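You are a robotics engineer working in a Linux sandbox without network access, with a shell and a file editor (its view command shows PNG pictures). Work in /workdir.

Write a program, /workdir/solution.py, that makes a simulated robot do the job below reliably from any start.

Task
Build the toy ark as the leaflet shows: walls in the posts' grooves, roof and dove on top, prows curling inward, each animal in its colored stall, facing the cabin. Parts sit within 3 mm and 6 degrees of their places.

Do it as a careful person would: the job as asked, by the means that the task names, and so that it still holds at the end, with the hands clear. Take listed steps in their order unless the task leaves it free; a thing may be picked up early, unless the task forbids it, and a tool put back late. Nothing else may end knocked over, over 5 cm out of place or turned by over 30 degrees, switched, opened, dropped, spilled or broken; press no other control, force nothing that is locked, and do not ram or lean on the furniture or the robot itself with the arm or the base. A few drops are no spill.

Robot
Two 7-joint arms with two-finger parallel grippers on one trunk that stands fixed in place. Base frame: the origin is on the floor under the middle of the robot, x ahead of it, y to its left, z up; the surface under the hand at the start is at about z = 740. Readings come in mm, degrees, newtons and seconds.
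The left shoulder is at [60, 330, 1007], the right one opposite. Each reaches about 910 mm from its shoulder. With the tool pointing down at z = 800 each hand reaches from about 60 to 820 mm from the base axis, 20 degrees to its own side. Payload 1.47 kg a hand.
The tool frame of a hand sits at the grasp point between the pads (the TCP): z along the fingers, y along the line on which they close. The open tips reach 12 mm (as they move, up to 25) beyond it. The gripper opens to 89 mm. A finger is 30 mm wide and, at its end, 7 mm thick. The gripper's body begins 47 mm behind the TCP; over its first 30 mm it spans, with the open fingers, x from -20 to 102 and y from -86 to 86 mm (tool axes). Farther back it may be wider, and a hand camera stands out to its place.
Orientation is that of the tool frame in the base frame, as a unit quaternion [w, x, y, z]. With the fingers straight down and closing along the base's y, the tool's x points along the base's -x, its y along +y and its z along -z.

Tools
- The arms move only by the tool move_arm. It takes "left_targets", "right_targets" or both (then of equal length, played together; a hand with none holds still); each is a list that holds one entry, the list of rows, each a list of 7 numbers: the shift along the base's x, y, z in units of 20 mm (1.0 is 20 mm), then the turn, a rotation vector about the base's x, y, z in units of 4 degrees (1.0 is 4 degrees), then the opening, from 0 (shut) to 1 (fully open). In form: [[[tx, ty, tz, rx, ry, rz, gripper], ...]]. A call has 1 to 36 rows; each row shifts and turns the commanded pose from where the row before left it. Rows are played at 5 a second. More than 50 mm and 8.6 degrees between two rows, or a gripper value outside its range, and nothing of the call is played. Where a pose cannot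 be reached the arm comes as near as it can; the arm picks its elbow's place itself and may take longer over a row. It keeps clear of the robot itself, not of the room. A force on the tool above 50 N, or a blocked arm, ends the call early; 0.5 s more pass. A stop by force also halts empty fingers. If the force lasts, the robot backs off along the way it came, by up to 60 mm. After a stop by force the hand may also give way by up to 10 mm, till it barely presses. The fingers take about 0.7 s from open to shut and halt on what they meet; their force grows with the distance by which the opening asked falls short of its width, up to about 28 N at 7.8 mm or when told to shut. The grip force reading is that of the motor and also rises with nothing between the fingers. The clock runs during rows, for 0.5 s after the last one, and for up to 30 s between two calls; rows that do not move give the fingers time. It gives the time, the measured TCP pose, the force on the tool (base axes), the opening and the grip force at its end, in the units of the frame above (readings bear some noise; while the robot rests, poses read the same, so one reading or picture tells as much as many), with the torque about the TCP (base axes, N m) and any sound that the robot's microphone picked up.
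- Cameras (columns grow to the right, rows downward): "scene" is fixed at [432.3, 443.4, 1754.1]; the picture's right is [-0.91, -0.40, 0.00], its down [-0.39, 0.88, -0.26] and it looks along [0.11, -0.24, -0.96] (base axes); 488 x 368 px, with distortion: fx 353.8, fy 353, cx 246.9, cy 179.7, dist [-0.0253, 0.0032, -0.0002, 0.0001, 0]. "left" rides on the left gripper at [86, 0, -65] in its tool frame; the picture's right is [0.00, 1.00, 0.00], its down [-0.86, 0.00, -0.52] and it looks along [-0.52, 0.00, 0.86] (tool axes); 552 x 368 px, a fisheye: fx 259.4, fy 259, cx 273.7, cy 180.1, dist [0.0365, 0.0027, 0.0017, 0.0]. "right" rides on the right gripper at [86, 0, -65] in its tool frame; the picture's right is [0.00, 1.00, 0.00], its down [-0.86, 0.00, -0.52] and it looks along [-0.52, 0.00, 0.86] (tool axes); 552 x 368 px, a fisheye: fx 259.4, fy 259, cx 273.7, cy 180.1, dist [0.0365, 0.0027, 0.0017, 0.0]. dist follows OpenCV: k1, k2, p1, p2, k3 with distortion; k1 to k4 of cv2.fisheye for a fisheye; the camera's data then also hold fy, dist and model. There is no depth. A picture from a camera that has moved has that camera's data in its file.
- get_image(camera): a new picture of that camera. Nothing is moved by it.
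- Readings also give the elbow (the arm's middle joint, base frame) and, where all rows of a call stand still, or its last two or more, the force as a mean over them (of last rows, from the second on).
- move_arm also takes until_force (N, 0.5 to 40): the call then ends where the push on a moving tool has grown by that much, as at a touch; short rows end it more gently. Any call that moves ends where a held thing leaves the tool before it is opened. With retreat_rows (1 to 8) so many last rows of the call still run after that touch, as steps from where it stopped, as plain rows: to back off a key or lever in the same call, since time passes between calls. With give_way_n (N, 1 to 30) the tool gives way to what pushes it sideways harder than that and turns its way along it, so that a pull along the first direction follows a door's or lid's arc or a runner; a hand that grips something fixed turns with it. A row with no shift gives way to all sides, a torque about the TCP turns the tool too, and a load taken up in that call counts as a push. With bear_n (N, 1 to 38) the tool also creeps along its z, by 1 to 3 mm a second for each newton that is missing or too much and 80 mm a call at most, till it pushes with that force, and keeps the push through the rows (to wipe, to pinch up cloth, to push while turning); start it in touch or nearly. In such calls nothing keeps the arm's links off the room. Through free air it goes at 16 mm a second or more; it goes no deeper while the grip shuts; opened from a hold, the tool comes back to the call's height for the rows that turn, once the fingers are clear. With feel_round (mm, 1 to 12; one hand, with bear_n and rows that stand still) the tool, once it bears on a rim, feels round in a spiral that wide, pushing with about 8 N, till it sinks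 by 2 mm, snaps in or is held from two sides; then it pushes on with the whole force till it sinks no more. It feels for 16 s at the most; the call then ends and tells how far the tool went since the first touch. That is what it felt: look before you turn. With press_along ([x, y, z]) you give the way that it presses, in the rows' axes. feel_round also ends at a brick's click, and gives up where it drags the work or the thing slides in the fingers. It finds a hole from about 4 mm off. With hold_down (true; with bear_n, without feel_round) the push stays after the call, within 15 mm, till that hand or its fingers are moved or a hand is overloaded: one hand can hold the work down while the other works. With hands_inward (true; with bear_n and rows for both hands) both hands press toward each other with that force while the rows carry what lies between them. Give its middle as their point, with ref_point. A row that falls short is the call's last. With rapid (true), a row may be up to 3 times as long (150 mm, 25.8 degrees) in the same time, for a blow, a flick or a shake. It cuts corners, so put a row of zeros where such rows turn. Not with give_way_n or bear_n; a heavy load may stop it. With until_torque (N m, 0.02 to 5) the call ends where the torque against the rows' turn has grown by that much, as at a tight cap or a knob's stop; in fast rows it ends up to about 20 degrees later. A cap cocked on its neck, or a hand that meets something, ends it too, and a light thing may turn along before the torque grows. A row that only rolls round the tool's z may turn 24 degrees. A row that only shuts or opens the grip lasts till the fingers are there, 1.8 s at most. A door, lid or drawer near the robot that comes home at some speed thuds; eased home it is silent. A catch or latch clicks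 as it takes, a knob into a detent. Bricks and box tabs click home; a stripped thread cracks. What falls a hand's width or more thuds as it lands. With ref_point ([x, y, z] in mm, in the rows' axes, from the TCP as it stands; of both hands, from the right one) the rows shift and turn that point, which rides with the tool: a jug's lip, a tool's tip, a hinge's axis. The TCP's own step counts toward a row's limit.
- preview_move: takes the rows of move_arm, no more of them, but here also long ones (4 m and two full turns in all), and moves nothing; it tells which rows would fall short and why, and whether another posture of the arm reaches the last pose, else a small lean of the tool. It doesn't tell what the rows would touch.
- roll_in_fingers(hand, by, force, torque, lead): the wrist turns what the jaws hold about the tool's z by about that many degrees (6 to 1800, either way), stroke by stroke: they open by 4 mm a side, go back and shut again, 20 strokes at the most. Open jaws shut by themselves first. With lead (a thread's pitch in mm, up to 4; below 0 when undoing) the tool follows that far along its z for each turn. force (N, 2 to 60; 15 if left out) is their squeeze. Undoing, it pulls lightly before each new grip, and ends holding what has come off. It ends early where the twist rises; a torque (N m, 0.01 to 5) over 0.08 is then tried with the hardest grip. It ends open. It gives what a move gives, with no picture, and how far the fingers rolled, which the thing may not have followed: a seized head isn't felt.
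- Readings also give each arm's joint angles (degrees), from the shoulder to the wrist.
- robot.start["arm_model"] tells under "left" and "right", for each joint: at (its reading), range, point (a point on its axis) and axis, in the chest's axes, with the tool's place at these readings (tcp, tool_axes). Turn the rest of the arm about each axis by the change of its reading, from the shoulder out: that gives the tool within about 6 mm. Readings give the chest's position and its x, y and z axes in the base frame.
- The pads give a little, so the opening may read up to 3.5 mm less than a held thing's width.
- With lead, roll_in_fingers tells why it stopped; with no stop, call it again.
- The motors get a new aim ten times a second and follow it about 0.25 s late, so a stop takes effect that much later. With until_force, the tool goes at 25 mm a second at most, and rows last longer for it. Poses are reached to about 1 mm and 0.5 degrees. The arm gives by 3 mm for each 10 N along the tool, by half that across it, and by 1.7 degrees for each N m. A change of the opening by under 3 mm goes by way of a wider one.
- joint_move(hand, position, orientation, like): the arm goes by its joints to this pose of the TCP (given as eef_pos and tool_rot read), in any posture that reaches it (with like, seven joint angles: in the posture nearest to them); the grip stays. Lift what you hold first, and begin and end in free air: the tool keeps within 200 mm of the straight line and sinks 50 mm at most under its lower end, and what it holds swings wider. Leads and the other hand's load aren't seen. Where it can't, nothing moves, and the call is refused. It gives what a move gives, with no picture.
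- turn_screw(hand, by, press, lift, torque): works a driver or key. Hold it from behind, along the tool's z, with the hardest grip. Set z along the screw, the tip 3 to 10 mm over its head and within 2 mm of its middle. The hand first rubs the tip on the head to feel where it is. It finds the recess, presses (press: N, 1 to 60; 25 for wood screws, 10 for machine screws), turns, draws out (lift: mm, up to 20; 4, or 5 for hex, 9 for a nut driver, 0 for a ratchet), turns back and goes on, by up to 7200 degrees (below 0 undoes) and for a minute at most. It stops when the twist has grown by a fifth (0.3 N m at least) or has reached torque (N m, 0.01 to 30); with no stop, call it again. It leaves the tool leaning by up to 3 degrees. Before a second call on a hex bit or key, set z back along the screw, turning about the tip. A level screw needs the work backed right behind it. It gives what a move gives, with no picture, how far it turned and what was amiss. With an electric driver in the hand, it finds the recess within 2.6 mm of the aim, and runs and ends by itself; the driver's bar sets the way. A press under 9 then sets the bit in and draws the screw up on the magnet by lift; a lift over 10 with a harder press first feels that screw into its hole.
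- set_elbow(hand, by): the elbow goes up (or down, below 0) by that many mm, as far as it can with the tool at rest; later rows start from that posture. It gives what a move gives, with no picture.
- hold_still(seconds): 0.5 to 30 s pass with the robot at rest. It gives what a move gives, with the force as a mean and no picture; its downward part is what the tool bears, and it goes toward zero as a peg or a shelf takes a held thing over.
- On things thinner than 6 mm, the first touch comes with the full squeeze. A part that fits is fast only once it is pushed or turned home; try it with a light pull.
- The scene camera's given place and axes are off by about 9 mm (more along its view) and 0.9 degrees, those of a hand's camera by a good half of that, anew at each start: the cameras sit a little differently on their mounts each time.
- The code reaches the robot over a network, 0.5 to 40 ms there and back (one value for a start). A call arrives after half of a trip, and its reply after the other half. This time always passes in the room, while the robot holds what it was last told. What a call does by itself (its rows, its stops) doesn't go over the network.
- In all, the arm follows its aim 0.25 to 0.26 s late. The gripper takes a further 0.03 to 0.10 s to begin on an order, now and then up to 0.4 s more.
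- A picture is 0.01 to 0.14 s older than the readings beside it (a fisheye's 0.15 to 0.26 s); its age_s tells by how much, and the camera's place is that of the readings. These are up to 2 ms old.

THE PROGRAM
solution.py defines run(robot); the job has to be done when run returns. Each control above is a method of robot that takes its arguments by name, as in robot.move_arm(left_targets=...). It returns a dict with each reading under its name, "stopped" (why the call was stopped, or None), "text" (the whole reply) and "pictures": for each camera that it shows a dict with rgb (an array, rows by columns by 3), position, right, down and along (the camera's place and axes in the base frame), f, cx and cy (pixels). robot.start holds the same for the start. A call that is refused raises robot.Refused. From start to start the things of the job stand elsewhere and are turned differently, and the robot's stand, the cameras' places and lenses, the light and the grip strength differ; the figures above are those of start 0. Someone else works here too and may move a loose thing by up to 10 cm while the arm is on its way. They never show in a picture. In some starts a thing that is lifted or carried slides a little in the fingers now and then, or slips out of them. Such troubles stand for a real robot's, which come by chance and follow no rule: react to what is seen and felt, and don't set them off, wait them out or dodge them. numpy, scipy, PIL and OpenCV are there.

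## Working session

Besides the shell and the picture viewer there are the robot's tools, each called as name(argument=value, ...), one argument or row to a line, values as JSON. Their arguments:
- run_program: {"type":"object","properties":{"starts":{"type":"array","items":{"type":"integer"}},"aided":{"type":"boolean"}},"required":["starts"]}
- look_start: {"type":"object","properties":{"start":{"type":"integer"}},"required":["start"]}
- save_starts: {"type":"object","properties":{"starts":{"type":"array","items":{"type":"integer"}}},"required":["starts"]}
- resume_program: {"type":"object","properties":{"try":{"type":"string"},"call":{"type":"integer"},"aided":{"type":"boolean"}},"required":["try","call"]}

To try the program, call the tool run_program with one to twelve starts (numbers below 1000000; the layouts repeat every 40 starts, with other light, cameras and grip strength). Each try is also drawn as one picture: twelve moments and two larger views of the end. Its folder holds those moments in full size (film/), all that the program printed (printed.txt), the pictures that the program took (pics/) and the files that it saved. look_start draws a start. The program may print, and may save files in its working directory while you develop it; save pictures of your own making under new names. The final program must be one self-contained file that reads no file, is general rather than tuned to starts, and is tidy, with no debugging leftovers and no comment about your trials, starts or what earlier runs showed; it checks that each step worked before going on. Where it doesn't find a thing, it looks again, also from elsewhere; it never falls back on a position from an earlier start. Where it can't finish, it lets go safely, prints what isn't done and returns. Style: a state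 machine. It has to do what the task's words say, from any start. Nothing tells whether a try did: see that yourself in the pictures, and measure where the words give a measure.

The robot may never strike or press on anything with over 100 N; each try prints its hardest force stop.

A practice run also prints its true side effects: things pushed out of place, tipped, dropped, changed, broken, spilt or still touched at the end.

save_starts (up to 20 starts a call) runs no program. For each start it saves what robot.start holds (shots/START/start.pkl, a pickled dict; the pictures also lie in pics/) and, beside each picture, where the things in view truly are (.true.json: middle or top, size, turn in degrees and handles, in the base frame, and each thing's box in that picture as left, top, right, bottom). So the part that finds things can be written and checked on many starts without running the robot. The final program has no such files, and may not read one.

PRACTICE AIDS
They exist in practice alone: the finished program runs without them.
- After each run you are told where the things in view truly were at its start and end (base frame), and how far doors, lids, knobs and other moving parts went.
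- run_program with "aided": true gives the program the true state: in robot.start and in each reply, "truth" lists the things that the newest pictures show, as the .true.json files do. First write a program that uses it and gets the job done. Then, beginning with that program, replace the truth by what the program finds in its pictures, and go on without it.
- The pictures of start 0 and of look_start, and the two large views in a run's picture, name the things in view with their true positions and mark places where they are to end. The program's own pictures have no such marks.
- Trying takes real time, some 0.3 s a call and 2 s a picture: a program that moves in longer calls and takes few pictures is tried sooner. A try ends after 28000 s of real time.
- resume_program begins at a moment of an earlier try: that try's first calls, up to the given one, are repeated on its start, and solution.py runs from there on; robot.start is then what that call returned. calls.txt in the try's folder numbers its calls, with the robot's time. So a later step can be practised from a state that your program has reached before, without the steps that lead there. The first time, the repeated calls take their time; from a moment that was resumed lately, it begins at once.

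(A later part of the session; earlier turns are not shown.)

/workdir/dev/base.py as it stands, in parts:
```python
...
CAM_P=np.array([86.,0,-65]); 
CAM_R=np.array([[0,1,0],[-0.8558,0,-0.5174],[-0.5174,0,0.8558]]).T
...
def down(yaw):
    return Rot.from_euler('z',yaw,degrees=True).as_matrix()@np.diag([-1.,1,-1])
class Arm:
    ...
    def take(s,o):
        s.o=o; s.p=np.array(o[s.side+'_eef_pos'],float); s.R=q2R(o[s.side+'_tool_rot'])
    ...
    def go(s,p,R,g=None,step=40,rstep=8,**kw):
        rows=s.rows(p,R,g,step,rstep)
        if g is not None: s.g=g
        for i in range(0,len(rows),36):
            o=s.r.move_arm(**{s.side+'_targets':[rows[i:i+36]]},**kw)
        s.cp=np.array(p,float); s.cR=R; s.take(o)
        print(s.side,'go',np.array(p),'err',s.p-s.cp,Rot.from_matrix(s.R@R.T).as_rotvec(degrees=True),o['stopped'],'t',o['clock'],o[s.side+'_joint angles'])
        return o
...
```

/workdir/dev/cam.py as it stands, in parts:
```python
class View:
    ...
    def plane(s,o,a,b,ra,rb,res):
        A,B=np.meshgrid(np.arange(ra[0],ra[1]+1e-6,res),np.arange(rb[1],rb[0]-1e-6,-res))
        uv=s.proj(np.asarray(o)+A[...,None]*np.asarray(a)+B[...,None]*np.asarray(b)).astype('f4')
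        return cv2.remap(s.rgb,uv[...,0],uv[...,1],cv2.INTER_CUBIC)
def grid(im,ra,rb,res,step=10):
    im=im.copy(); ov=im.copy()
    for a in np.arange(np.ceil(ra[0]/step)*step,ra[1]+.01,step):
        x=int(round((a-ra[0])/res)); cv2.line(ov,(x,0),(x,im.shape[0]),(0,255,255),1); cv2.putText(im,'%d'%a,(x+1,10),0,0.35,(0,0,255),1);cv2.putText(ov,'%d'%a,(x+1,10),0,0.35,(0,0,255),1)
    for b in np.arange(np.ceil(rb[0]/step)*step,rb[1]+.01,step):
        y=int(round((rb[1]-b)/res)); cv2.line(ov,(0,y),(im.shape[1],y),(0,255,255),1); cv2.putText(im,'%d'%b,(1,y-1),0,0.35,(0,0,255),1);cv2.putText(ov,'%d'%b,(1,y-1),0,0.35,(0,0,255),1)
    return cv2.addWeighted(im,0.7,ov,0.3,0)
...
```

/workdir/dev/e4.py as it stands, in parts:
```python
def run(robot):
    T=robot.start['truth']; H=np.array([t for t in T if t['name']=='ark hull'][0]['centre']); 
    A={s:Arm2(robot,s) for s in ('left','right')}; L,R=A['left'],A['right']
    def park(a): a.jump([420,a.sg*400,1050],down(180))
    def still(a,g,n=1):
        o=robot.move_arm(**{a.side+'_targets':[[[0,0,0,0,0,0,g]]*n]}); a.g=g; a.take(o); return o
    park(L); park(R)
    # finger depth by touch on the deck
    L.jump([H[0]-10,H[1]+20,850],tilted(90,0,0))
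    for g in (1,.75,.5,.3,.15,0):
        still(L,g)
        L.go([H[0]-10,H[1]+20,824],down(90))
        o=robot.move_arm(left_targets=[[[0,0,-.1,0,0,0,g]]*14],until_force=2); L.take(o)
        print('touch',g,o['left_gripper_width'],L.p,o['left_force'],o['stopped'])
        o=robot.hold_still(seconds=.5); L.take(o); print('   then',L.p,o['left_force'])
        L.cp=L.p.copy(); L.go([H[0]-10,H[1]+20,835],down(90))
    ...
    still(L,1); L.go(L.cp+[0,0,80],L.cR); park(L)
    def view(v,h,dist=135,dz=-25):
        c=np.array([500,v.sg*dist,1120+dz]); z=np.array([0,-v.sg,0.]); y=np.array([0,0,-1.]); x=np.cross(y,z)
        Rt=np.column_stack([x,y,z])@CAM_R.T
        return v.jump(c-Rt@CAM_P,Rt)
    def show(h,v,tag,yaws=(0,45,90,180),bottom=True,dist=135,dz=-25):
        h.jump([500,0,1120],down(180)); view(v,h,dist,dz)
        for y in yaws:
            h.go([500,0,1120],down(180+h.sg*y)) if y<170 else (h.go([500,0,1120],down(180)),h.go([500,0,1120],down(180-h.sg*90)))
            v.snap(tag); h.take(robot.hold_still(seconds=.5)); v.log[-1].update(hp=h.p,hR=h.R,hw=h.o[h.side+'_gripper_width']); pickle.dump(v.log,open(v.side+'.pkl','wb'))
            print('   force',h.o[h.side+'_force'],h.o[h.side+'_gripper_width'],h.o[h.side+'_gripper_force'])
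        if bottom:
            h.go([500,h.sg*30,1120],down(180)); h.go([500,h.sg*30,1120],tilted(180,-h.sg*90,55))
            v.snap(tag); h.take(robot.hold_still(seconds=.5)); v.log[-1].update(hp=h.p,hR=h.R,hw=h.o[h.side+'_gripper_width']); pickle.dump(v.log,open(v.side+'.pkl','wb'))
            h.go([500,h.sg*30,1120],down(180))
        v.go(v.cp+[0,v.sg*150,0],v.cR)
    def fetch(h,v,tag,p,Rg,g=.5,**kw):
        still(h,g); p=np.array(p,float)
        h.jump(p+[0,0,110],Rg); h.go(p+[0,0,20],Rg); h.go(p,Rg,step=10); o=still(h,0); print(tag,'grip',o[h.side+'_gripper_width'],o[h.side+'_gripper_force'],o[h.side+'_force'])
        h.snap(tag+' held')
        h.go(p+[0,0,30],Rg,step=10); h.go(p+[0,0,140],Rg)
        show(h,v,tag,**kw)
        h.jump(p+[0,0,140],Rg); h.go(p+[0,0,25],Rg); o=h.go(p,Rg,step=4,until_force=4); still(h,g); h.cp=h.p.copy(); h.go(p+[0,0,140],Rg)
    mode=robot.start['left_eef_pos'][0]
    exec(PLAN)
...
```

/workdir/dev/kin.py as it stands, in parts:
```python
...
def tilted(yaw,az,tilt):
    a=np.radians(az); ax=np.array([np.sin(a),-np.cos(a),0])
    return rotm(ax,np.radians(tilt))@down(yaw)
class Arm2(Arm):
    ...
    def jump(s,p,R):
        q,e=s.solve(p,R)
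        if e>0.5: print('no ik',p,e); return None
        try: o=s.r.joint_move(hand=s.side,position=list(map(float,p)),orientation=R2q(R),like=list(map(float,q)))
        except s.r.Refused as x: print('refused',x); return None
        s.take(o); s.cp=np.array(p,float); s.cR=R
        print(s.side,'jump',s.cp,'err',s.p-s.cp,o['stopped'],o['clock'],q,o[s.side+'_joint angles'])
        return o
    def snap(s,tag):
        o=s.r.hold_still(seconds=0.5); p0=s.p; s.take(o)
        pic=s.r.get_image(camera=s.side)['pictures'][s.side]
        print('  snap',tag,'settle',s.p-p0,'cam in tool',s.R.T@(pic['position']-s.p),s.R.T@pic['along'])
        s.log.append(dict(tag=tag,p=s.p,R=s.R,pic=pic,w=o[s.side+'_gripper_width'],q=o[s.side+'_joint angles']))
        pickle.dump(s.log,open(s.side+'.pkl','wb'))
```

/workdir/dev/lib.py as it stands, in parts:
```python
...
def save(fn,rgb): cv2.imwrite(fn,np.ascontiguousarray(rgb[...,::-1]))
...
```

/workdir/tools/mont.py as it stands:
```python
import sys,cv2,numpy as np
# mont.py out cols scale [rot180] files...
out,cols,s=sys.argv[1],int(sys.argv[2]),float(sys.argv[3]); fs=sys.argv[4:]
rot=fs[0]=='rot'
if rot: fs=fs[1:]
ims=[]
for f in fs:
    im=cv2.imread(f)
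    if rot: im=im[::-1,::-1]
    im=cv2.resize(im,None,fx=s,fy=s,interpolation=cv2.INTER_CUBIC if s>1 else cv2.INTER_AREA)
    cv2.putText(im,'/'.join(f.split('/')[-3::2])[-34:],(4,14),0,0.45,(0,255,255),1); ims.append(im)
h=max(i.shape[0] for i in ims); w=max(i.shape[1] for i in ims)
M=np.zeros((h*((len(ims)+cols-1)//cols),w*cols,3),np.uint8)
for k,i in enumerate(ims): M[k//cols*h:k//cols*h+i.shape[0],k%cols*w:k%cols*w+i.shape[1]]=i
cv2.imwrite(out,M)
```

View /workdir/view/a.png

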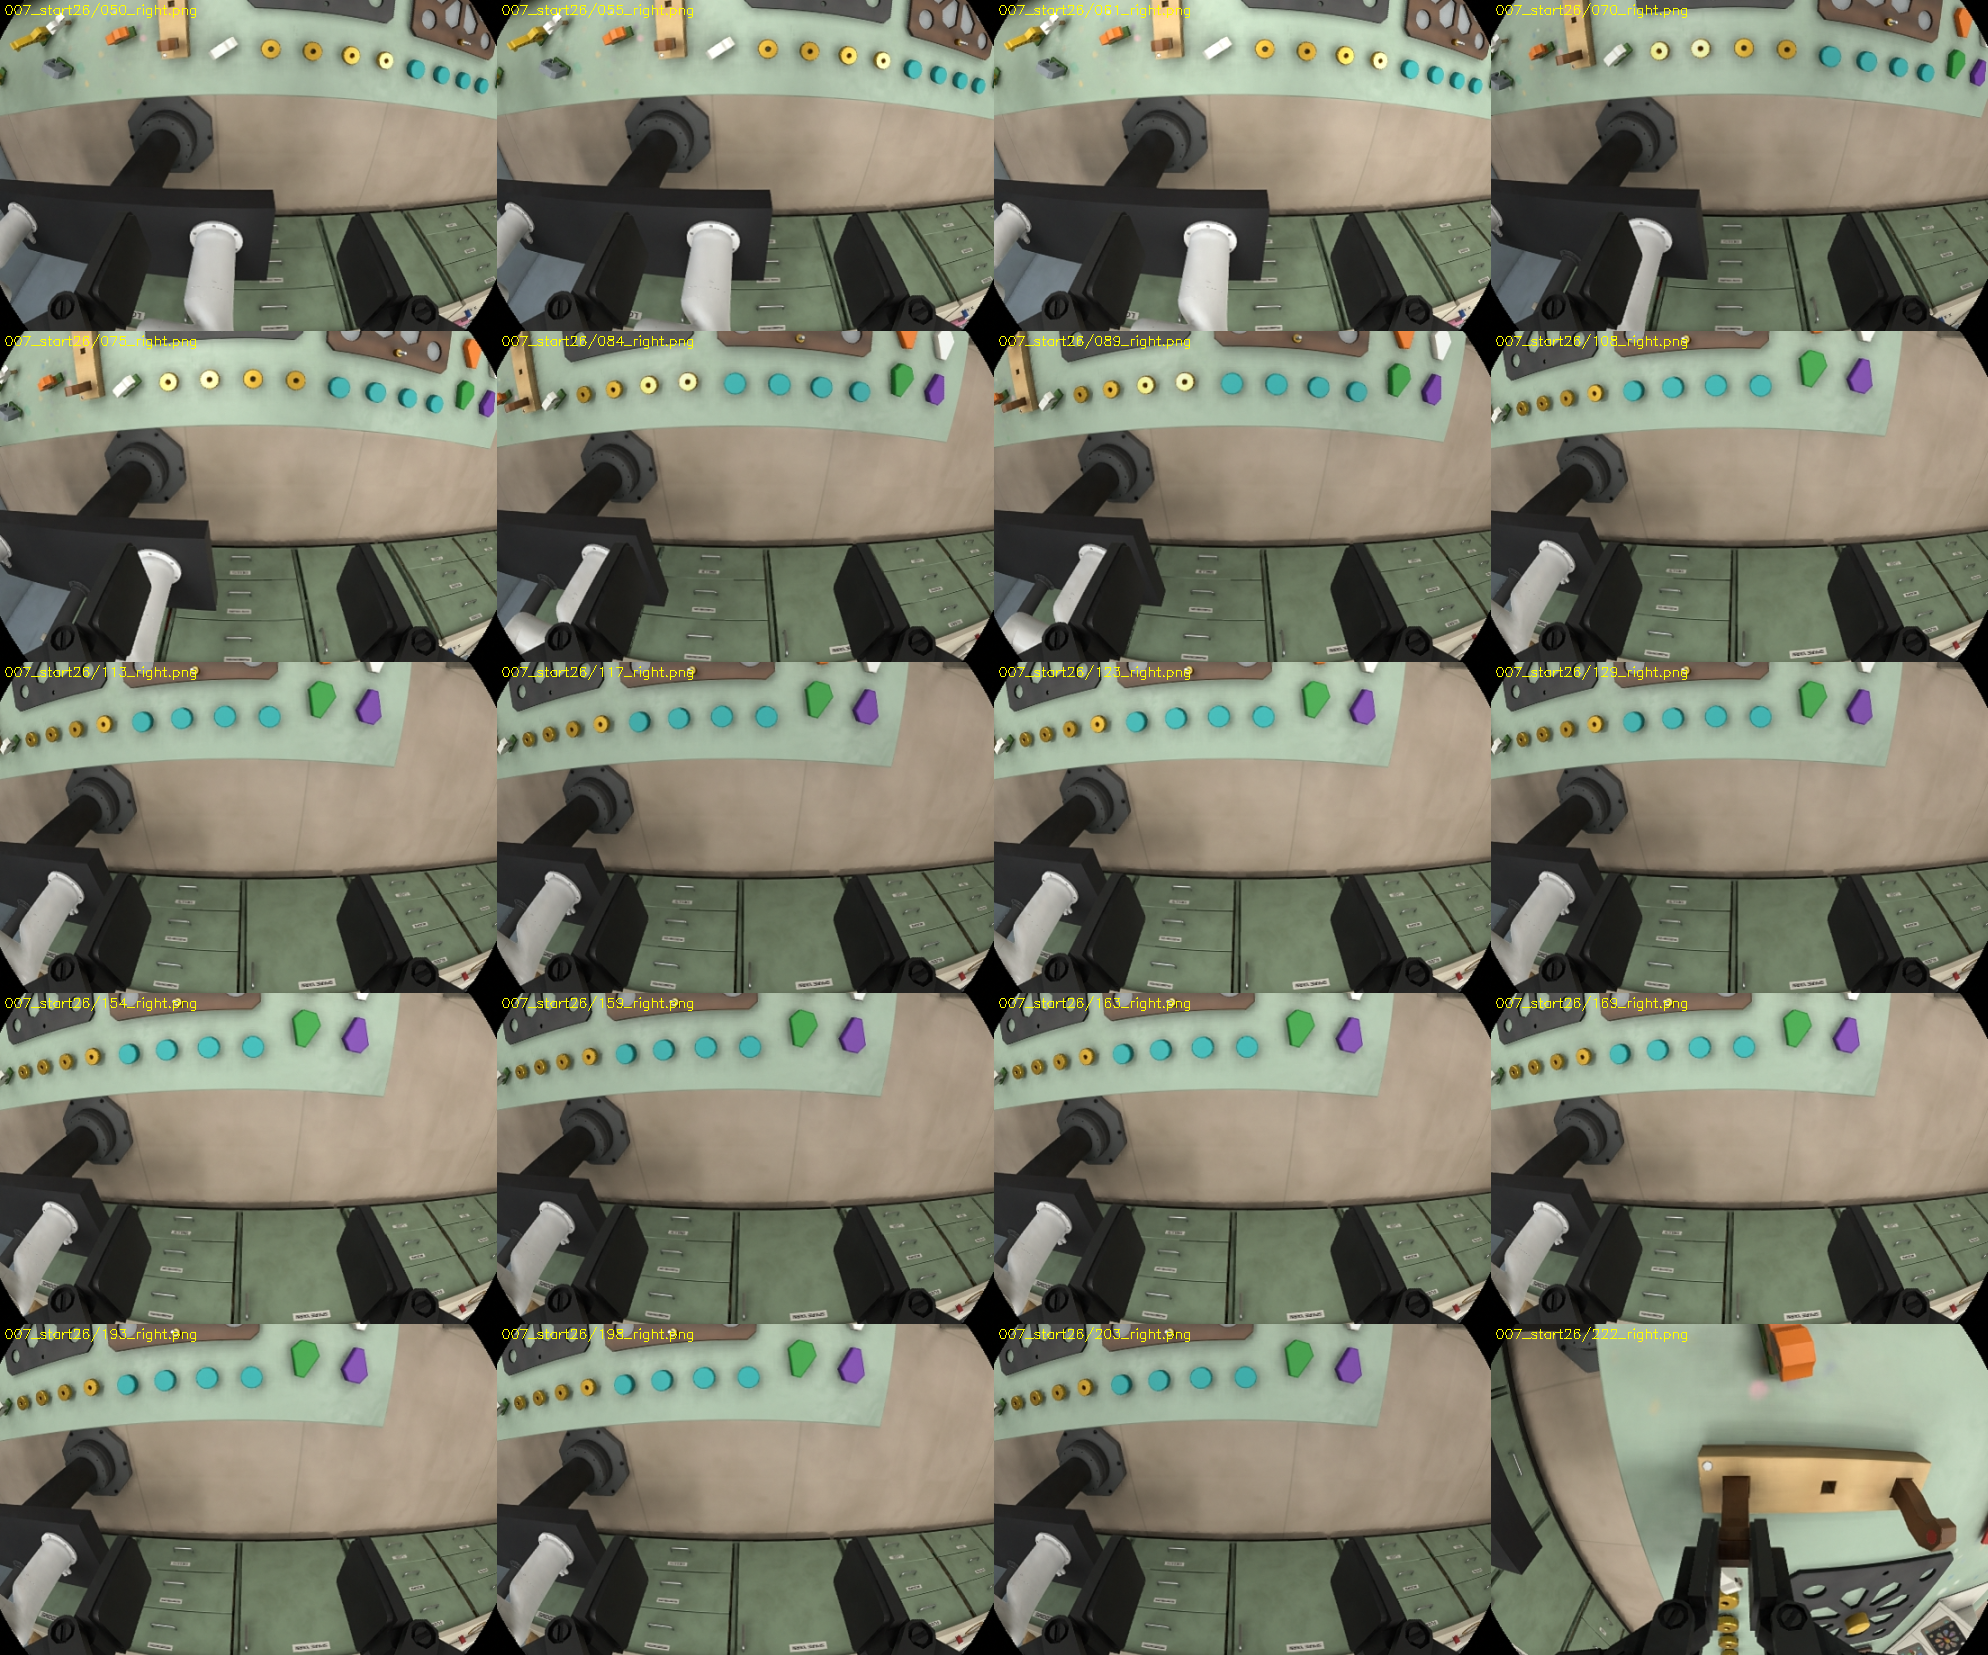

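```bash
cd /workdir && cat > /tmp/t.py <<'E'
import sys; sys.path.insert(0,'/workdir/dev')
from lib import *
ims=[]
for s in('left','right'):
    for e in pickle.load(open(f'/workdir/runs/007_start26/{s}.pkl','rb')):
        if 'held' in e['tag']: ims.append(cv2.resize(e['pic']['rgb'][:,120:430],None,fx=1.6,fy=1.6,interpolation=cv2.INTER_CUBIC))
ims.append(ims[0]*0)
save('/workdir/view/a.png',np.vstack([np.hstack(ims[:4]),np.hstack(ims[4:8])]))
E
python3 /tmp/t.py; grep -A3 "touch 0 " runs/007_start26/printed.txt | cut -c1-500
```

```text
touch 0 0.0 [673.7  59.  818.3] [0.6, 0.3, -0.8] stopped in row 5 (left hand): the force on the tool changed by as much as was asked; the commanded pose now lies on the row's line, as far along as the tool got
   then [673.6  58.9 818.3] [0.3, 0.6, 0.7]
left go [674.  58. 835.] err [-0.3 -0.6  0. ] [-0.16  0.    0.  ] None t 40.8 [21.8, 48.3, 3.4, 67.8, -2.7, 63.9, -64.8]
clock: 39.9
```

View /workdir/view/a.png

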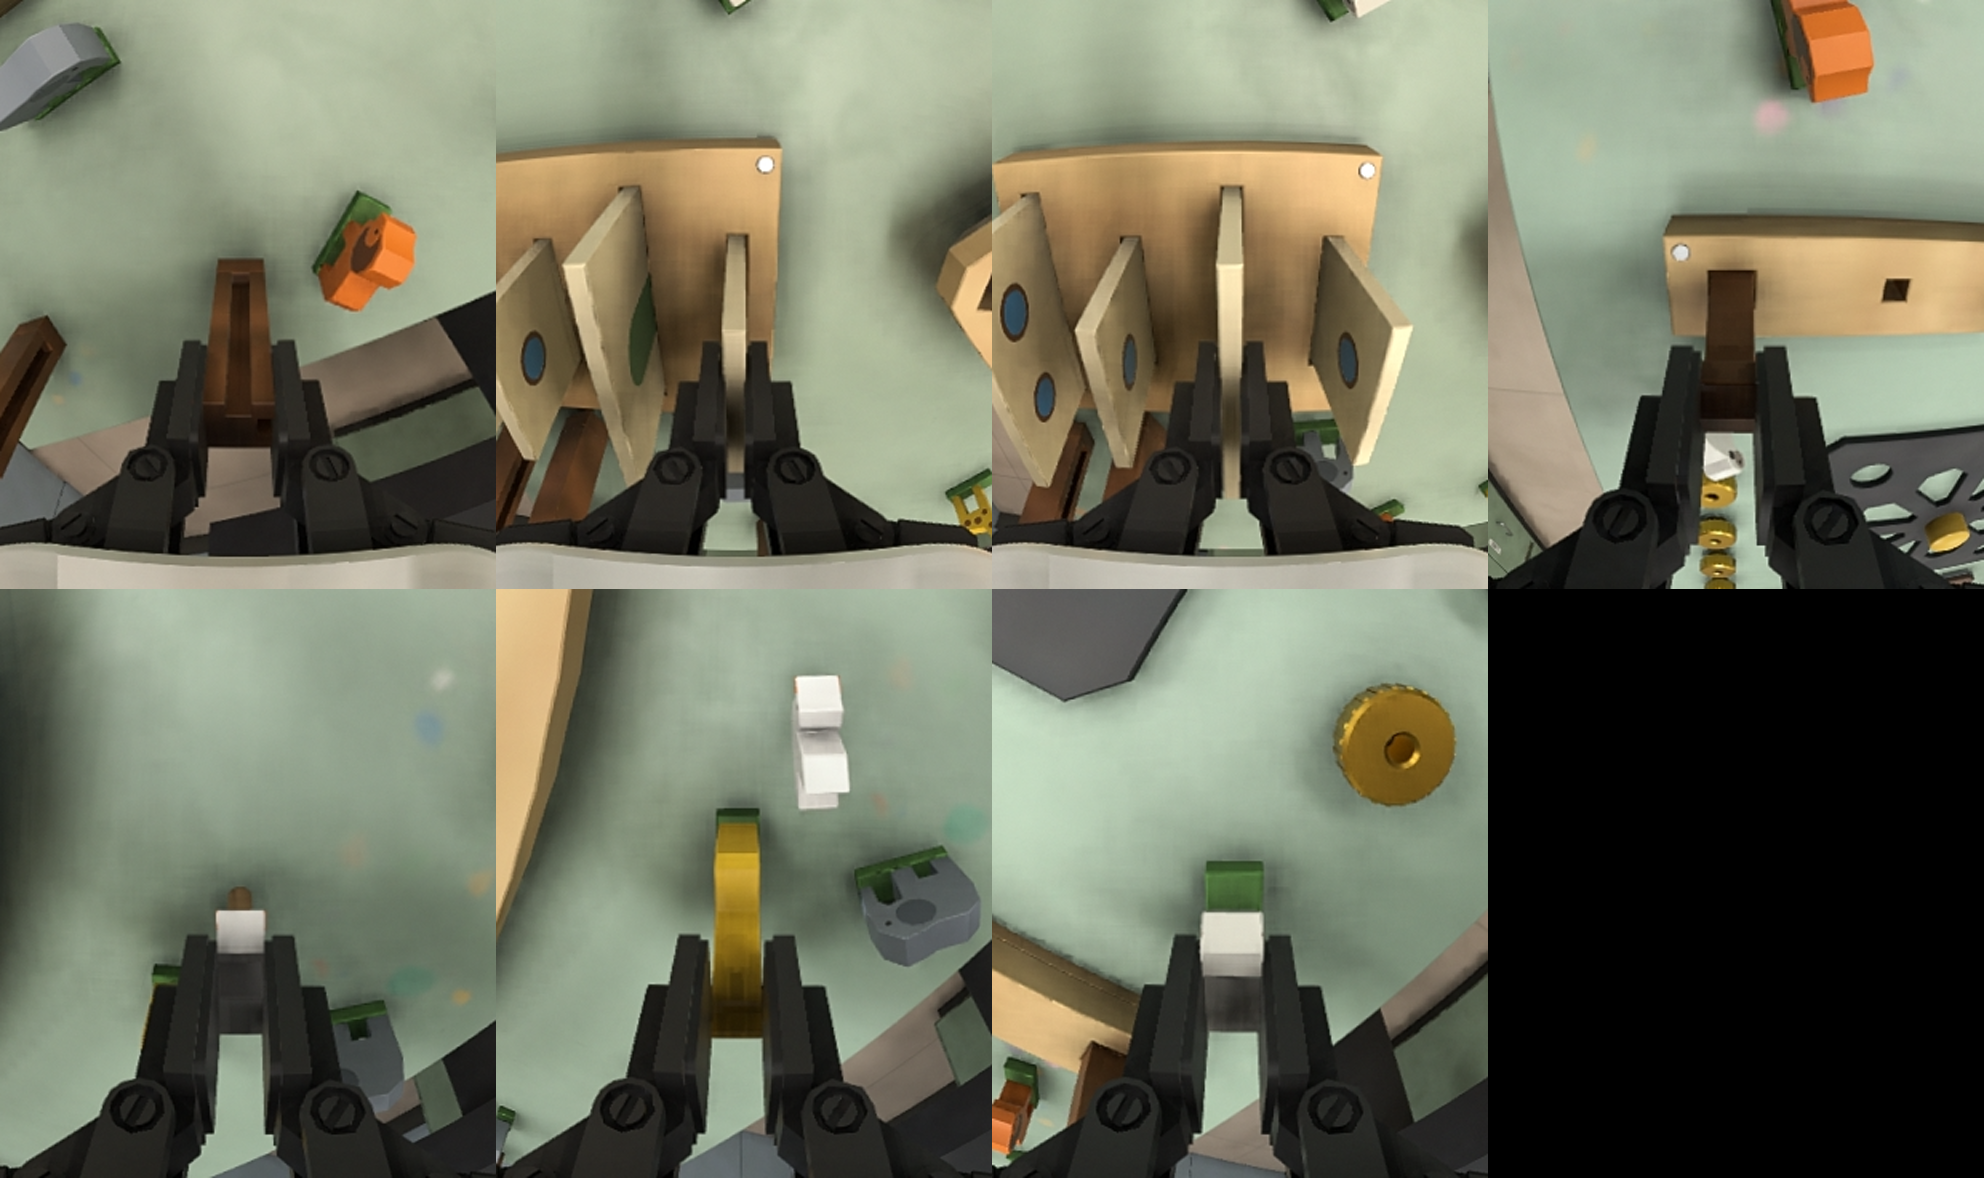

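```bash
cd /workdir && cat > dev/e5.py <<'E'
def run(robot):
    A={s:Arm2(robot,s) for s in ('left','right')}; L,R=A['left'],A['right']
    def park(a): a.jump([420,a.sg*400,1050],down(180))
    park(L); park(R)
    v,h=R,L
    h.jump([520,60,1100],down(180))
    for el in (0,20,35):
        e=np.radians(el); z=np.array([0,-v.sg*np.cos(e),-np.sin(e)]); y=np.array([0,v.sg*np.sin(e),-np.cos(e)]); x=np.cross(y,z)
        Rt=np.column_stack([x,y,z])@CAM_R.T
        c=np.array([520,60,1090])-z*280
        if v.jump(c-Rt@CAM_P,Rt):
            v.snap('a')
            o=v.go(v.cp+z*140,v.cR,step=15); print([l for l in o['text'].split('\n') if 'reach' in l]); v.snap('b')
            v.cp=v.p.copy(); v.go(v.cp-z*140,v.cR)
E
cat dev/base.py dev/kin.py dev/e5.py > solution.py
```

```text
(no output)
```

run_program(
  starts=[26],
)

```text
start 26: the program ran to its end; ended at 25 s after 18 calls; force stops 0; side effects: none; picture: runs/008_start26/film.png
truly, at the start (base frame, mm): ark hull middle [684.0, 38.0, 767.0], turned 84.0 degrees; grooved post middle [578.0, 398.0, 783.0], turned -63.0 degrees; grooved post middle [478.0, 391.0, 783.0], turned -7.0 degrees; grooved post middle [568.0, 444.0, 783.0], turned 5.0 degrees; grooved post middle [464.0, 282.0, 783.0], turned 65.0 degrees; door wall middle [675.0, 346.0, 782.0], turned 0.0 degrees; window wall middle [675.0, 422.0, 782.0], turned 0.0 degrees; end wall middle [675.0, 384.0, 782.0], turned 0.0 degrees; end wall middle [675.0, 308.0, 782.0], turned 0.0 degrees; ark roof middle [831.0, -304.0, 765.0], turned -74.0 degrees; curled prow middle [487.0, -299.0, 781.0], turned -90.0 degrees; curled prow middle [603.0, -299.0, 781.0], turned -90.0 degrees; wooden dove middle [551.0, -101.0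, 765.0], turned -53.0 degrees; wooden sheep middle [804.0, 315.0, 759.0], turned -145.0 degrees; wooden sheep middle [476.0, -367.0, 759.0], turned -57.0 degrees; wooden giraffe middle [540.0, -43.0, 780.0], turned 123.0 degrees
truly, at the end (base frame, mm): ark hull middle [684.0, 38.0, 767.0], turned 84.0 degrees; grooved post middle [578.0, 398.0, 783.0], turned -63.0 degrees; grooved post middle [478.0, 391.0, 783.0], turned -7.0 degrees; grooved post middle [568.0, 444.0, 783.0], turned 5.0 degrees; grooved post middle [464.0, 282.0, 783.0], turned 65.0 degrees; door wall middle [675.0, 346.0, 782.0], turned 0.0 degrees; window wall middle [675.0, 422.0, 782.0], turned 0.0 degrees; end wall middle [675.0, 384.0, 782.0], turned 0.0 degrees; end wall middle [675.0, 308.0, 782.0], turned 0.0 degrees; ark roof middle [831.0, -304.0, 765.0], turned -74.0 degrees; curled prow middle [487.0, -299.0, 781.0], turned -90.0 degrees; curled prow middle [603.0, -299.0, 781.0], turned -90.0 degrees; wooden dove middle [551.0, -101.0, 765.0], turned -53.0 degrees; wooden sheep middle [804.0, 315.0, 759.0], turned -145.0 degrees; wooden sheep middle [476.0, -367.0, 759.0], turned -57.0 degrees; wooden giraffe middle [540.0, -43.0, 780.0], turned 123.0 degrees
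left jump [ 420.  400. 1050.] err [-0.1  0.3 -0.2] None 3.6 [-11.04 -21.84   0.03 124.89   0.02  76.96 -11.01] [-10.2, -21.8, -0.8, 124.9, 0.0, 77.0, -11.0]
right jump [ 420. -400. 1050.] err [-0.5  0.1  0. ] None 6.9 [-11.02 -21.86   0.03 124.9    0.01  76.96 -11.  ] [-11.3, -22.0, 0.1, 125.1, 0.2, 76.9, -10.9]
left jump [ 520.   60. 1100.] err [-0.2 -0.5  0. ] None 8.5 [30.6  11.99 -0.24 80.26  0.06 87.75 30.37] [28.4, 12.2, 2.4, 80.0, -0.6, 88.0, 30.8]
refused it found no way there; nothing moved
right jump [ 520.   -122.7  1113.96] err [ 0.    0.1  -0.26] None 11.8 [  -6.47    9.34    0.18  122.82   94.15  102.08 -131.1 ] [-6.0, 9.4, -0.3, 122.8, 94.2, 102.2, -131.4]
  snap a settle [-0.3 -0.4  0.3] cam in tool [ 86.61  -0.38 -64.08] [-0.52  0.    0.86]
right go [ 520.      8.86 1066.08] err [ 0.9  -0.66  0.92] [ 0.09 -0.24  0.09] None t 15.3 [4.2, 16.1, 8.2, 121.4, 104.8, 88.7, -139.1]
[]
  snap b settle [-0.1  0.1 -0.1] cam in tool [ 87.02  -0.73 -63.73] [-0.52  0.    0.86]
right go [ 520.8  -123.26 1114.78] err [-2.2   3.46  0.02] [-0.08 -0.17 -0.07] None t 17.7 [-6.3, 8.9, 0.3, 123.1, 94.3, 101.7, -131.2]
right jump [ 520.   -110.27 1160.43] err [ 0.3  -0.23 -0.13] None 18.8 [  -3.43    0.18   -0.09  117.08   84.97   91.36 -117.44] [-4.3, 0.2, 0.8, 116.9, 84.9, 91.4, -117.4]
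  snap a settle [ 0.  -0.2  0. ] cam in tool [ 87.4   -0.07 -64.1 ] [-0.52  0.    0.86]
right go [ 520.      4.41 1080.13] err [ 0.1   0.69 -0.53] [ 0.   -0.06  0.06] None t 22.4 [4.5, 7.9, 8.9, 119.8, 94.2, 76.4, -127.9]
[]
  snap b settle [ 0.  -0.2  0.1] cam in tool [ 86.91  -0.67 -64.06] [-0.52  0.    0.86]
right go [ 520.1  -109.78 1160.  ] err [-1.5  -2.22 -0.  ] [-0.11 -0.06 -0.06] None t 24.8 [-4.5, -0.2, 0.7, 117.5, 84.8, 91.4, -117.5]
```

```bash
cd /workdir && python3 tools/mont.py view/a.png 3 1.1 $(ls runs/008_start26/pics/*_right.png | tail -n +2 | head -20) runs/008_start26/film/{04,08}*
```

```text
(no output)
```

View /workdir/view/a.png

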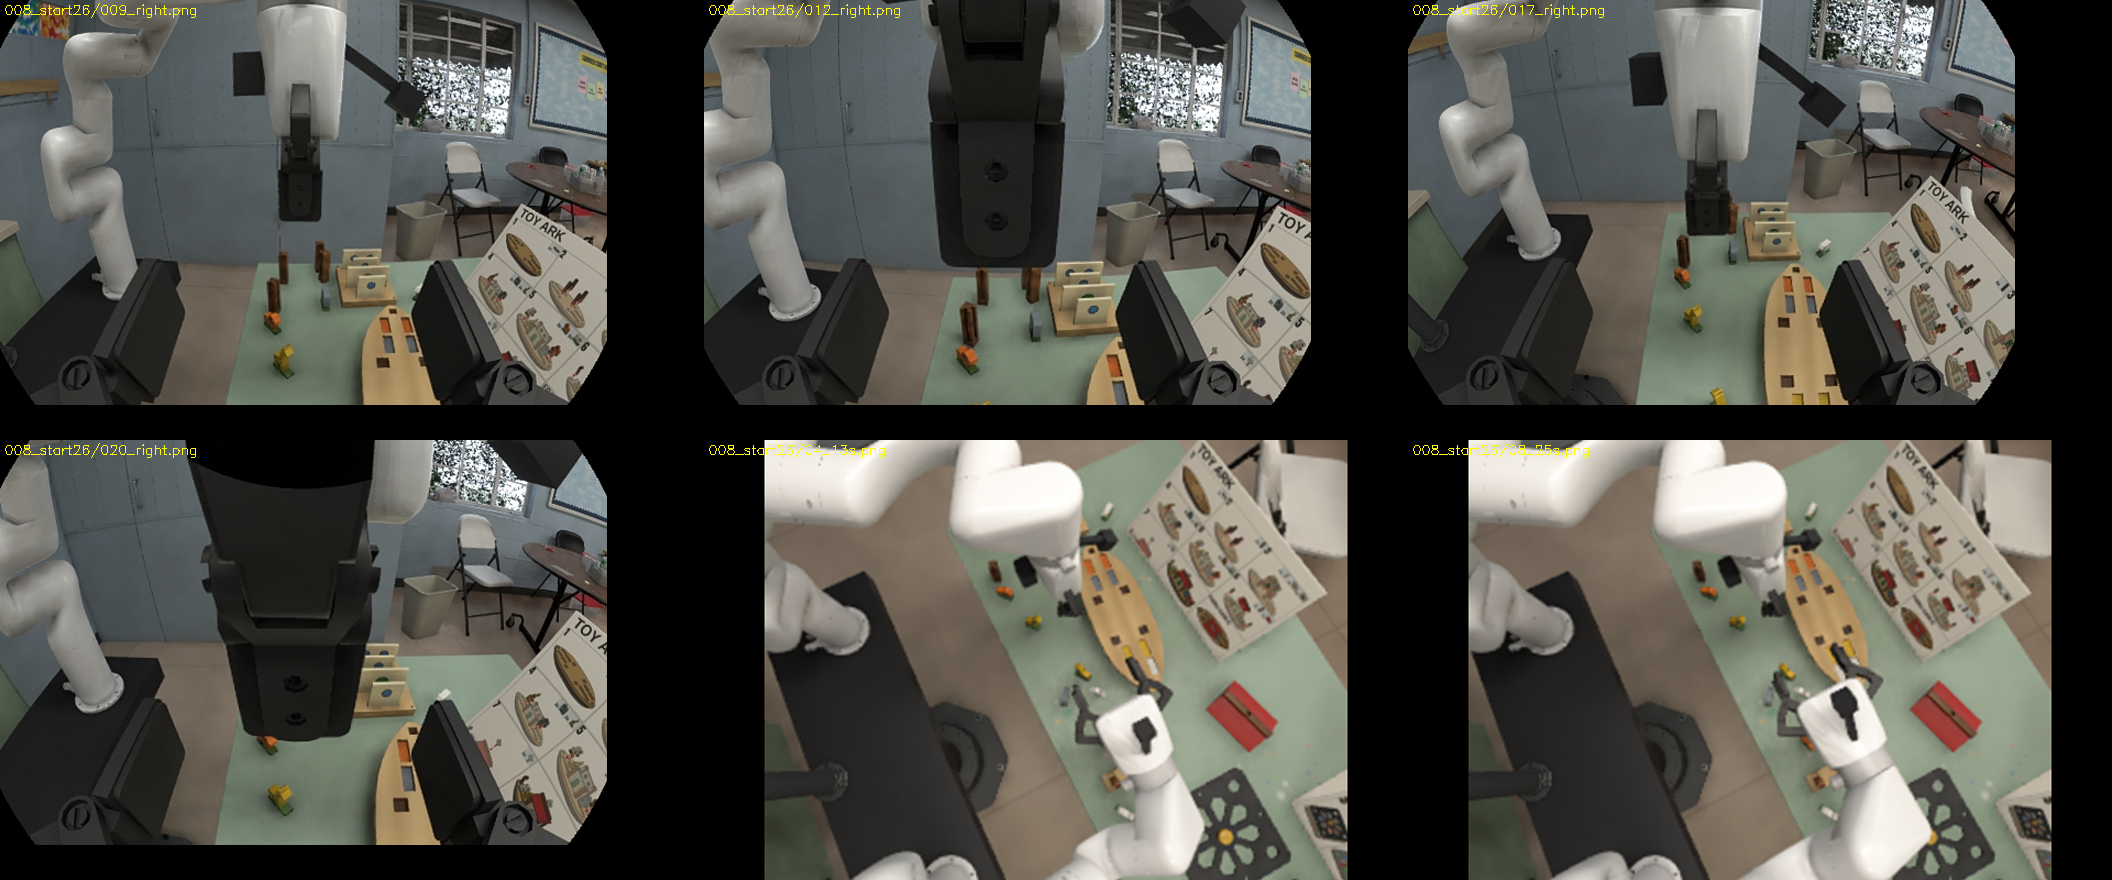

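```bash
cd /workdir && cat >> dev/cam.py <<'E'
CAL={35:{'left':[-4.22,-1.88,-0.59,-0.05,0.17,0.68],'right':[-3.77,-6.02,-3.12,-0.25,0.21,0.01]},26:{'left':[1.56,-0.22,-12.15,0.21,0.44,0.06],'right':[2.02,0.88,14.48,-0.25,-0.23,-0.17]}}
def mkview(e,corr):
    pic=dict(e['pic']); R=e['R']@CAM_R; pic.update(position=e['p']+e['R']@CAM_P,right=R[:,0],down=R[:,1],along=R[:,2])
    return View(pic,np.array(corr))
E
cat dev/base.py dev/kin.py dev/cam.py > dev/lib.py; cat > /tmp/t.py <<'E'
import sys; sys.path.insert(0,'/workdir/dev')
from lib import *
L=pickle.load(open('/workdir/runs/006_start35/left.pkl','rb'))
ims=[]
for i in (9,5):
    v=mkview(L[i],CAL[35]['left']); ims.append(grid(v.plane([0,0,744],[1,0,0],[0,1,0],(420,600),(-160,-60),0.25),(420,600),(-160,-60),0.25))
L=pickle.load(open('/workdir/runs/006_start35/right.pkl','rb'))
for i in (3,7):
    v=mkview(L[i],CAL[35]['right']); ims.append(grid(v.plane([0,0,744],[1,0,0],[0,1,0],(680,860),(-230,-130),0.25),(680,860),(-230,-130),0.25))
save('/workdir/view/a.png',np.vstack([np.hstack(ims[:2]),np.hstack(ims[2:])]))
E
python3 /tmp/t.py
```

```text
(no output)
```

View /workdir/view/a.png

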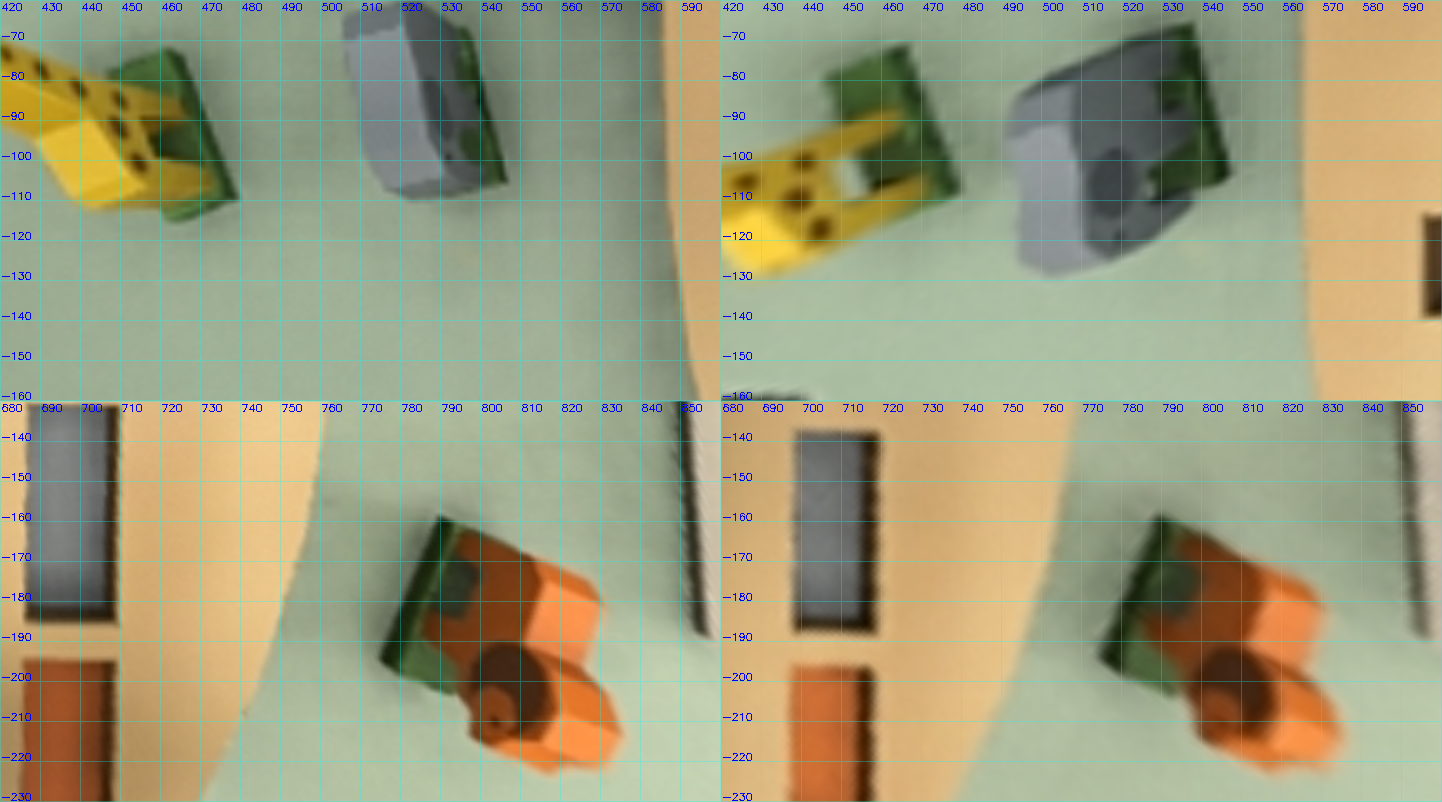

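```bash
cd /workdir && cat > /tmp/t.py <<'E'
import sys; sys.path.insert(0,'/workdir/dev')
from lib import *
ims=[]
L=[e for e in pickle.load(open('/workdir/runs/007_start26/right.pkl','rb')) if e['tag'] in('prow held',)]+pickle.load(open('/workdir/runs/006_start26/right.pkl','rb'))
for i in (0,4):
    v=mkview(L[i],CAL[26]['right']); ims.append(grid(v.plane([0,0,744],[1,0,0],[0,1,0],(440,580),(-270,-150),0.25),(440,580),(-270,-150),0.25))
save('/workdir/view/a.png',np.hstack(ims[:2]))
E
python3 /tmp/t.py
```

```text
(no output)
```

View /workdir/view/a.png

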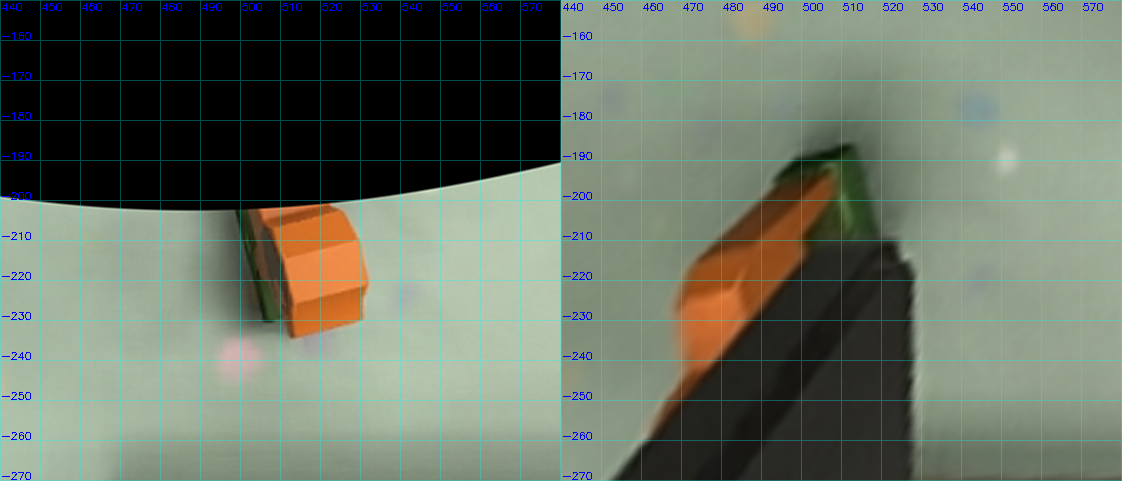

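```bash
cd /workdir && python3 - <<'E'
s=open('dev/e4.py').read()
a=s.index("    # finger depth"); b=s.index("    def view(")
s=s[:a]+s[b:]
a=s.index("    def view("); b=s.index("    def fetch(")
s=s[:a]+'''    def view(v,h,dist=135,dz=-25):
        e=np.radians(17); z=np.array([0,-v.sg*np.cos(e),-np.sin(e)]); y=np.array([0,v.sg*np.sin(e),-np.cos(e)]); x=np.cross(y,z)
        Rt=np.column_stack([x,y,z])@CAM_R.T
        c=np.array([520,h.sg*60,1100+dz])-z*(dist+100)
        assert v.jump(c-Rt@CAM_P,Rt)
        v.go(v.cp+z*100,v.cR,step=25); return z
    def shot(h,v,tag):
        v.snap(tag); h.take(robot.hold_still(seconds=.5)); v.log[-1].update(hp=h.p,hR=h.R,hw=h.o[h.side+'_gripper_width']); pickle.dump(v.log,open(v.side+'.pkl','wb'))
    def show(h,v,tag,yaws=(0,45,90),bottom=True,dist=140,dz=-30):
        P=np.array([520,h.sg*60,1100.])
        h.jump(P,down(180)); z=view(v,h,dist,dz)
        for y in yaws:
            h.go(P,down(180-h.sg*y)); shot(h,v,tag)
        if bottom:
            h.go(P+[0,h.sg*40,-20],down(180)); h.go(P+[0,h.sg*40,-20],tilted(180,-h.sg*90,70)); shot(h,v,tag)
            h.go(P+[0,h.sg*40,0],down(180))
        v.go(v.cp-z*150,v.cR)
'''+s[b:]
a=s.index("    mode=robot")
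s=s[:a]+'''    if H[0]>680:
        for g in (1,.5,.15):
            still(L,g); show(L,R,'grip',yaws=(0,90),bottom=False,dist=200,dz=20)
        fetch(L,R,'post',[464,282,840],down(65+90),dz=-45,yaws=(0,45,90,-45,-90))
        fetch(L,R,'endwall',[675,308,832],down(180),g=.3,yaws=(0,90),dz=-40)
        fetch(L,R,'door',[675,346,832],down(180),g=.3,yaws=(0,90,150),dist=150,dz=-40,bottom=False)
        fetch(L,R,'window',[675,422,832],down(180),g=.3,yaws=(0,150),dist=150,dz=-40,bottom=False)
        park(L); still(L,1)
        fetch(R,L,'lion',[510,-208,800],down(104),g=.4)
    else:
        fetch(R,L,'prow',[487,-399,830],down(-90),g=.4,dz=-45)
        fetch(R,L,'dove',[507,-283,804],down(74),g=.4)
        fetch(R,L,'elephant',[531,-87.5,800],down(103),g=.4)
        fetch(R,L,'sheep',[442,-411,795],down(166),g=.4)
        fetch(R,L,'roof',[783-4,-343+3,805],tilted(148,-32,18),g=.4,dist=190,yaws=(0,45,90))
        park(R); still(R,1)
        fetch(L,R,'giraffe',[457,77,836],down(-171),g=.4,dz=-45)
'''
s=s.replace("h.jump(p+[0,0,110],Rg)","assert h.jump(p+[0,0,90],Rg)").replace("h.go(p+[0,0,140],Rg)","h.go(p+[-10,0,110],Rg)").replace("h.jump(p+[0,0,140],Rg)","assert h.jump(p+[-10,0,110],Rg)")
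open('dev/e6.py','w').write(s)
E
cat dev/base.py dev/kin.py dev/e6.py > solution.py; sed -i 's/^        print(s.side,.go.*$/        if o["stopped"]: print(o["stopped"][:60])/; s/^        print(.  snap.*$//; s/^        print(s.side,.jump.*$//' solution.py
```

```text
(no output)
```

run_program(
  starts=[26,35],
  aided=true,
)

```text
start 26: the program ran to its end; ended at 265 s after 211 calls; force stops 0; side effects: none; picture: runs/009_start26/film.png
truly, at the start (base frame, mm): ark hull middle [684.0, 38.0, 767.0], turned 84.0 degrees; grooved post middle [578.0, 398.0, 783.0], turned -63.0 degrees; grooved post middle [478.0, 391.0, 783.0], turned -7.0 degrees; grooved post middle [568.0, 444.0, 783.0], turned 5.0 degrees; grooved post middle [464.0, 282.0, 783.0], turned 65.0 degrees; door wall middle [675.0, 346.0, 782.0], turned 0.0 degrees; window wall middle [675.0, 422.0, 782.0], turned 0.0 degrees; end wall middle [675.0, 384.0, 782.0], turned 0.0 degrees; end wall middle [675.0, 308.0, 782.0], turned 0.0 degrees; ark roof middle [831.0, -304.0, 765.0], turned -74.0 degrees; curled prow middle [487.0, -299.0, 781.0], turned -90.0 degrees; curled prow middle [603.0, -299.0, 781.0], turned -90.0 degrees; wooden dove middle [551.0, -101.0, 765.0], turned -53.0 degrees; wooden sheep middle [804.0, 315.0, 759.0], turned -145.0 degrees; wooden sheep middle [476.0, -367.0, 759.0], turned -57.0 degrees; wooden giraffe middle [540.0, -43.0, 780.0], turned 123.0 degrees
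truly, at the end (base frame, mm): ark hull middle [684.0, 38.0, 767.0], turned 84.0 degrees; grooved post middle [478.0, 391.0, 783.0], turned -7.0 degrees; grooved post middle [465.0, 282.0, 783.0], turned 65.0 degrees; door wall middle [674.0, 346.0, 782.0], turned 0.0 degrees; window wall middle [675.0, 419.0, 782.0], turned 0.0 degrees; end wall middle [675.0, 384.0, 782.0], turned 0.0 degrees; end wall middle [675.0, 307.0, 782.0], turned 0.0 degrees; ark roof middle [831.0, -304.0, 765.0], turned -74.0 degrees; curled prow middle [487.0, -299.0, 781.0], turned -90.0 degrees; curled prow middle [603.0, -299.0, 781.0], turned -90.0 degrees; wooden dove middle [551.0, -101.0, 765.0], turned -53.0 degrees; wooden sheep middle [804.0, 315.0, 759.0], turned -145.0 degrees; wooden sheep middle [476.0, -367.0, 759.0], turned -57.0 degrees; wooden giraffe middle [540.0, -43.0, 780.0], turned 123.0 degrees; wooden giraffe middle [492.0, 124.0, 780.0], turned -49.0 degrees; wooden elephant middle [575.0, 303.0, 764.0], turned -87.0 degrees
post grip 20.0 27.8 [-0.2, 0.8, 0.9]
stopped in row 7 (left hand): the force on the tool changed 
endwall grip 6.0 27.3 [0.3, 0.5, 0.2]
door grip 6.4 27.7 [0.6, -0.2, 0.7]
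stopped in row 6 (left hand): the force on the tool changed 
window grip 5.9 27.0 [-0.3, 0.2, 0.8]
lion grip 14.0 27.7 [0.3, 0.6, -0.3]

start 35: the program ran to its end; ended at 278 s after 220 calls; force stops 0; side effects: none; picture: runs/009_start35/film.png
truly, at the start (base frame, mm): ark hull middle [664.0, -46.0, 767.0], turned -91.0 degrees; grooved post middle [492.0, 336.0, 783.0], turned -86.0 degrees; grooved post middle [471.0, 246.0, 783.0], turned 26.0 degrees; grooved post middle [544.0, 303.0, 783.0], turned -12.0 degrees; grooved post middle [544.0, 259.0, 783.0], turned 81.0 degrees; door wall middle [675.0, 246.0, 782.0], turned 0.0 degrees; window wall middle [675.0, 322.0, 782.0], turned 0.0 degrees; end wall middle [675.0, 284.0, 782.0], turned 0.0 degrees; end wall middle [675.0, 208.0, 782.0], turned 0.0 degrees; ark roof middle [783.0, -343.0, 765.0], turned -32.0 degrees; curled prow middle [487.0, -399.0, 781.0], turned -90.0 degrees; curled prow middle [603.0, -399.0, 781.0], turned -90.0 degrees; wooden dove middle [507.0, -283.0, 765.0], turned 74.0 degrees; wooden sheep middle [488.0, 157.0, 759.0], turned -12.0 degrees; wooden sheep middle [442.0, -411.0, 759.0], turned 166.0 degrees; wooden giraffe middle [457.0, 77.0, 780.0], turned -171.0 degrees
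truly, at the end (base frame, mm): ark hull middle [664.0, -46.0, 767.0], turned -91.0 degrees; grooved post middle [492.0, 336.0, 783.0], turned -86.0 degrees; grooved post middle [471.0, 246.0, 783.0], turned 26.0 degrees; grooved post middle [544.0, 303.0, 783.0], turned -12.0 degrees; grooved post middle [544.0, 259.0, 783.0], turned 81.0 degrees; door wall middle [675.0, 246.0, 782.0], turned 0.0 degrees; window wall middle [675.0, 322.0, 782.0], turned 0.0 degrees; end wall middle [675.0, 284.0, 782.0], turned 0.0 degrees; end wall middle [675.0, 208.0, 782.0], turned 0.0 degrees; ark roof middle [784.0, -343.0, 765.0], turned -32.0 degrees; wooden dove middle [504.0, -293.0, 754.0], turned 73.0 degrees; wooden sheep middle [488.0, 157.0, 759.0], turned -12.0 degrees; wooden sheep middle [443.0, -411.0, 759.0], turned 166.0 degrees; wooden giraffe middle [456.0, 76.0, 780.0], turned -171.0 degrees; wooden giraffe middle [463.0, -93.0, 780.0], turned 111.0 degrees; wooden elephant middle [520.0, 60.0, 764.0], turned 104.0 degrees
prow grip 13.9 28.3 [-0.7, 0.5, -0.1]
stopped in row 6 (right hand): the force on the tool changed
dove grip 12.2 28.1 [-0.9, 0.3, -0.1]
elephant grip 14.0 27.6 [0.3, 0.0, 0.1]
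sheep grip 14.0 28.3 [0.6, -1.0, 0.5]
stopped in row 4 (right hand): the force on the tool changed
roof grip 15.9 28.0 [-0.6, 0.0, 0.6]
giraffe grip 13.9 28.0 [0.3, 0.3, 0.3]
```

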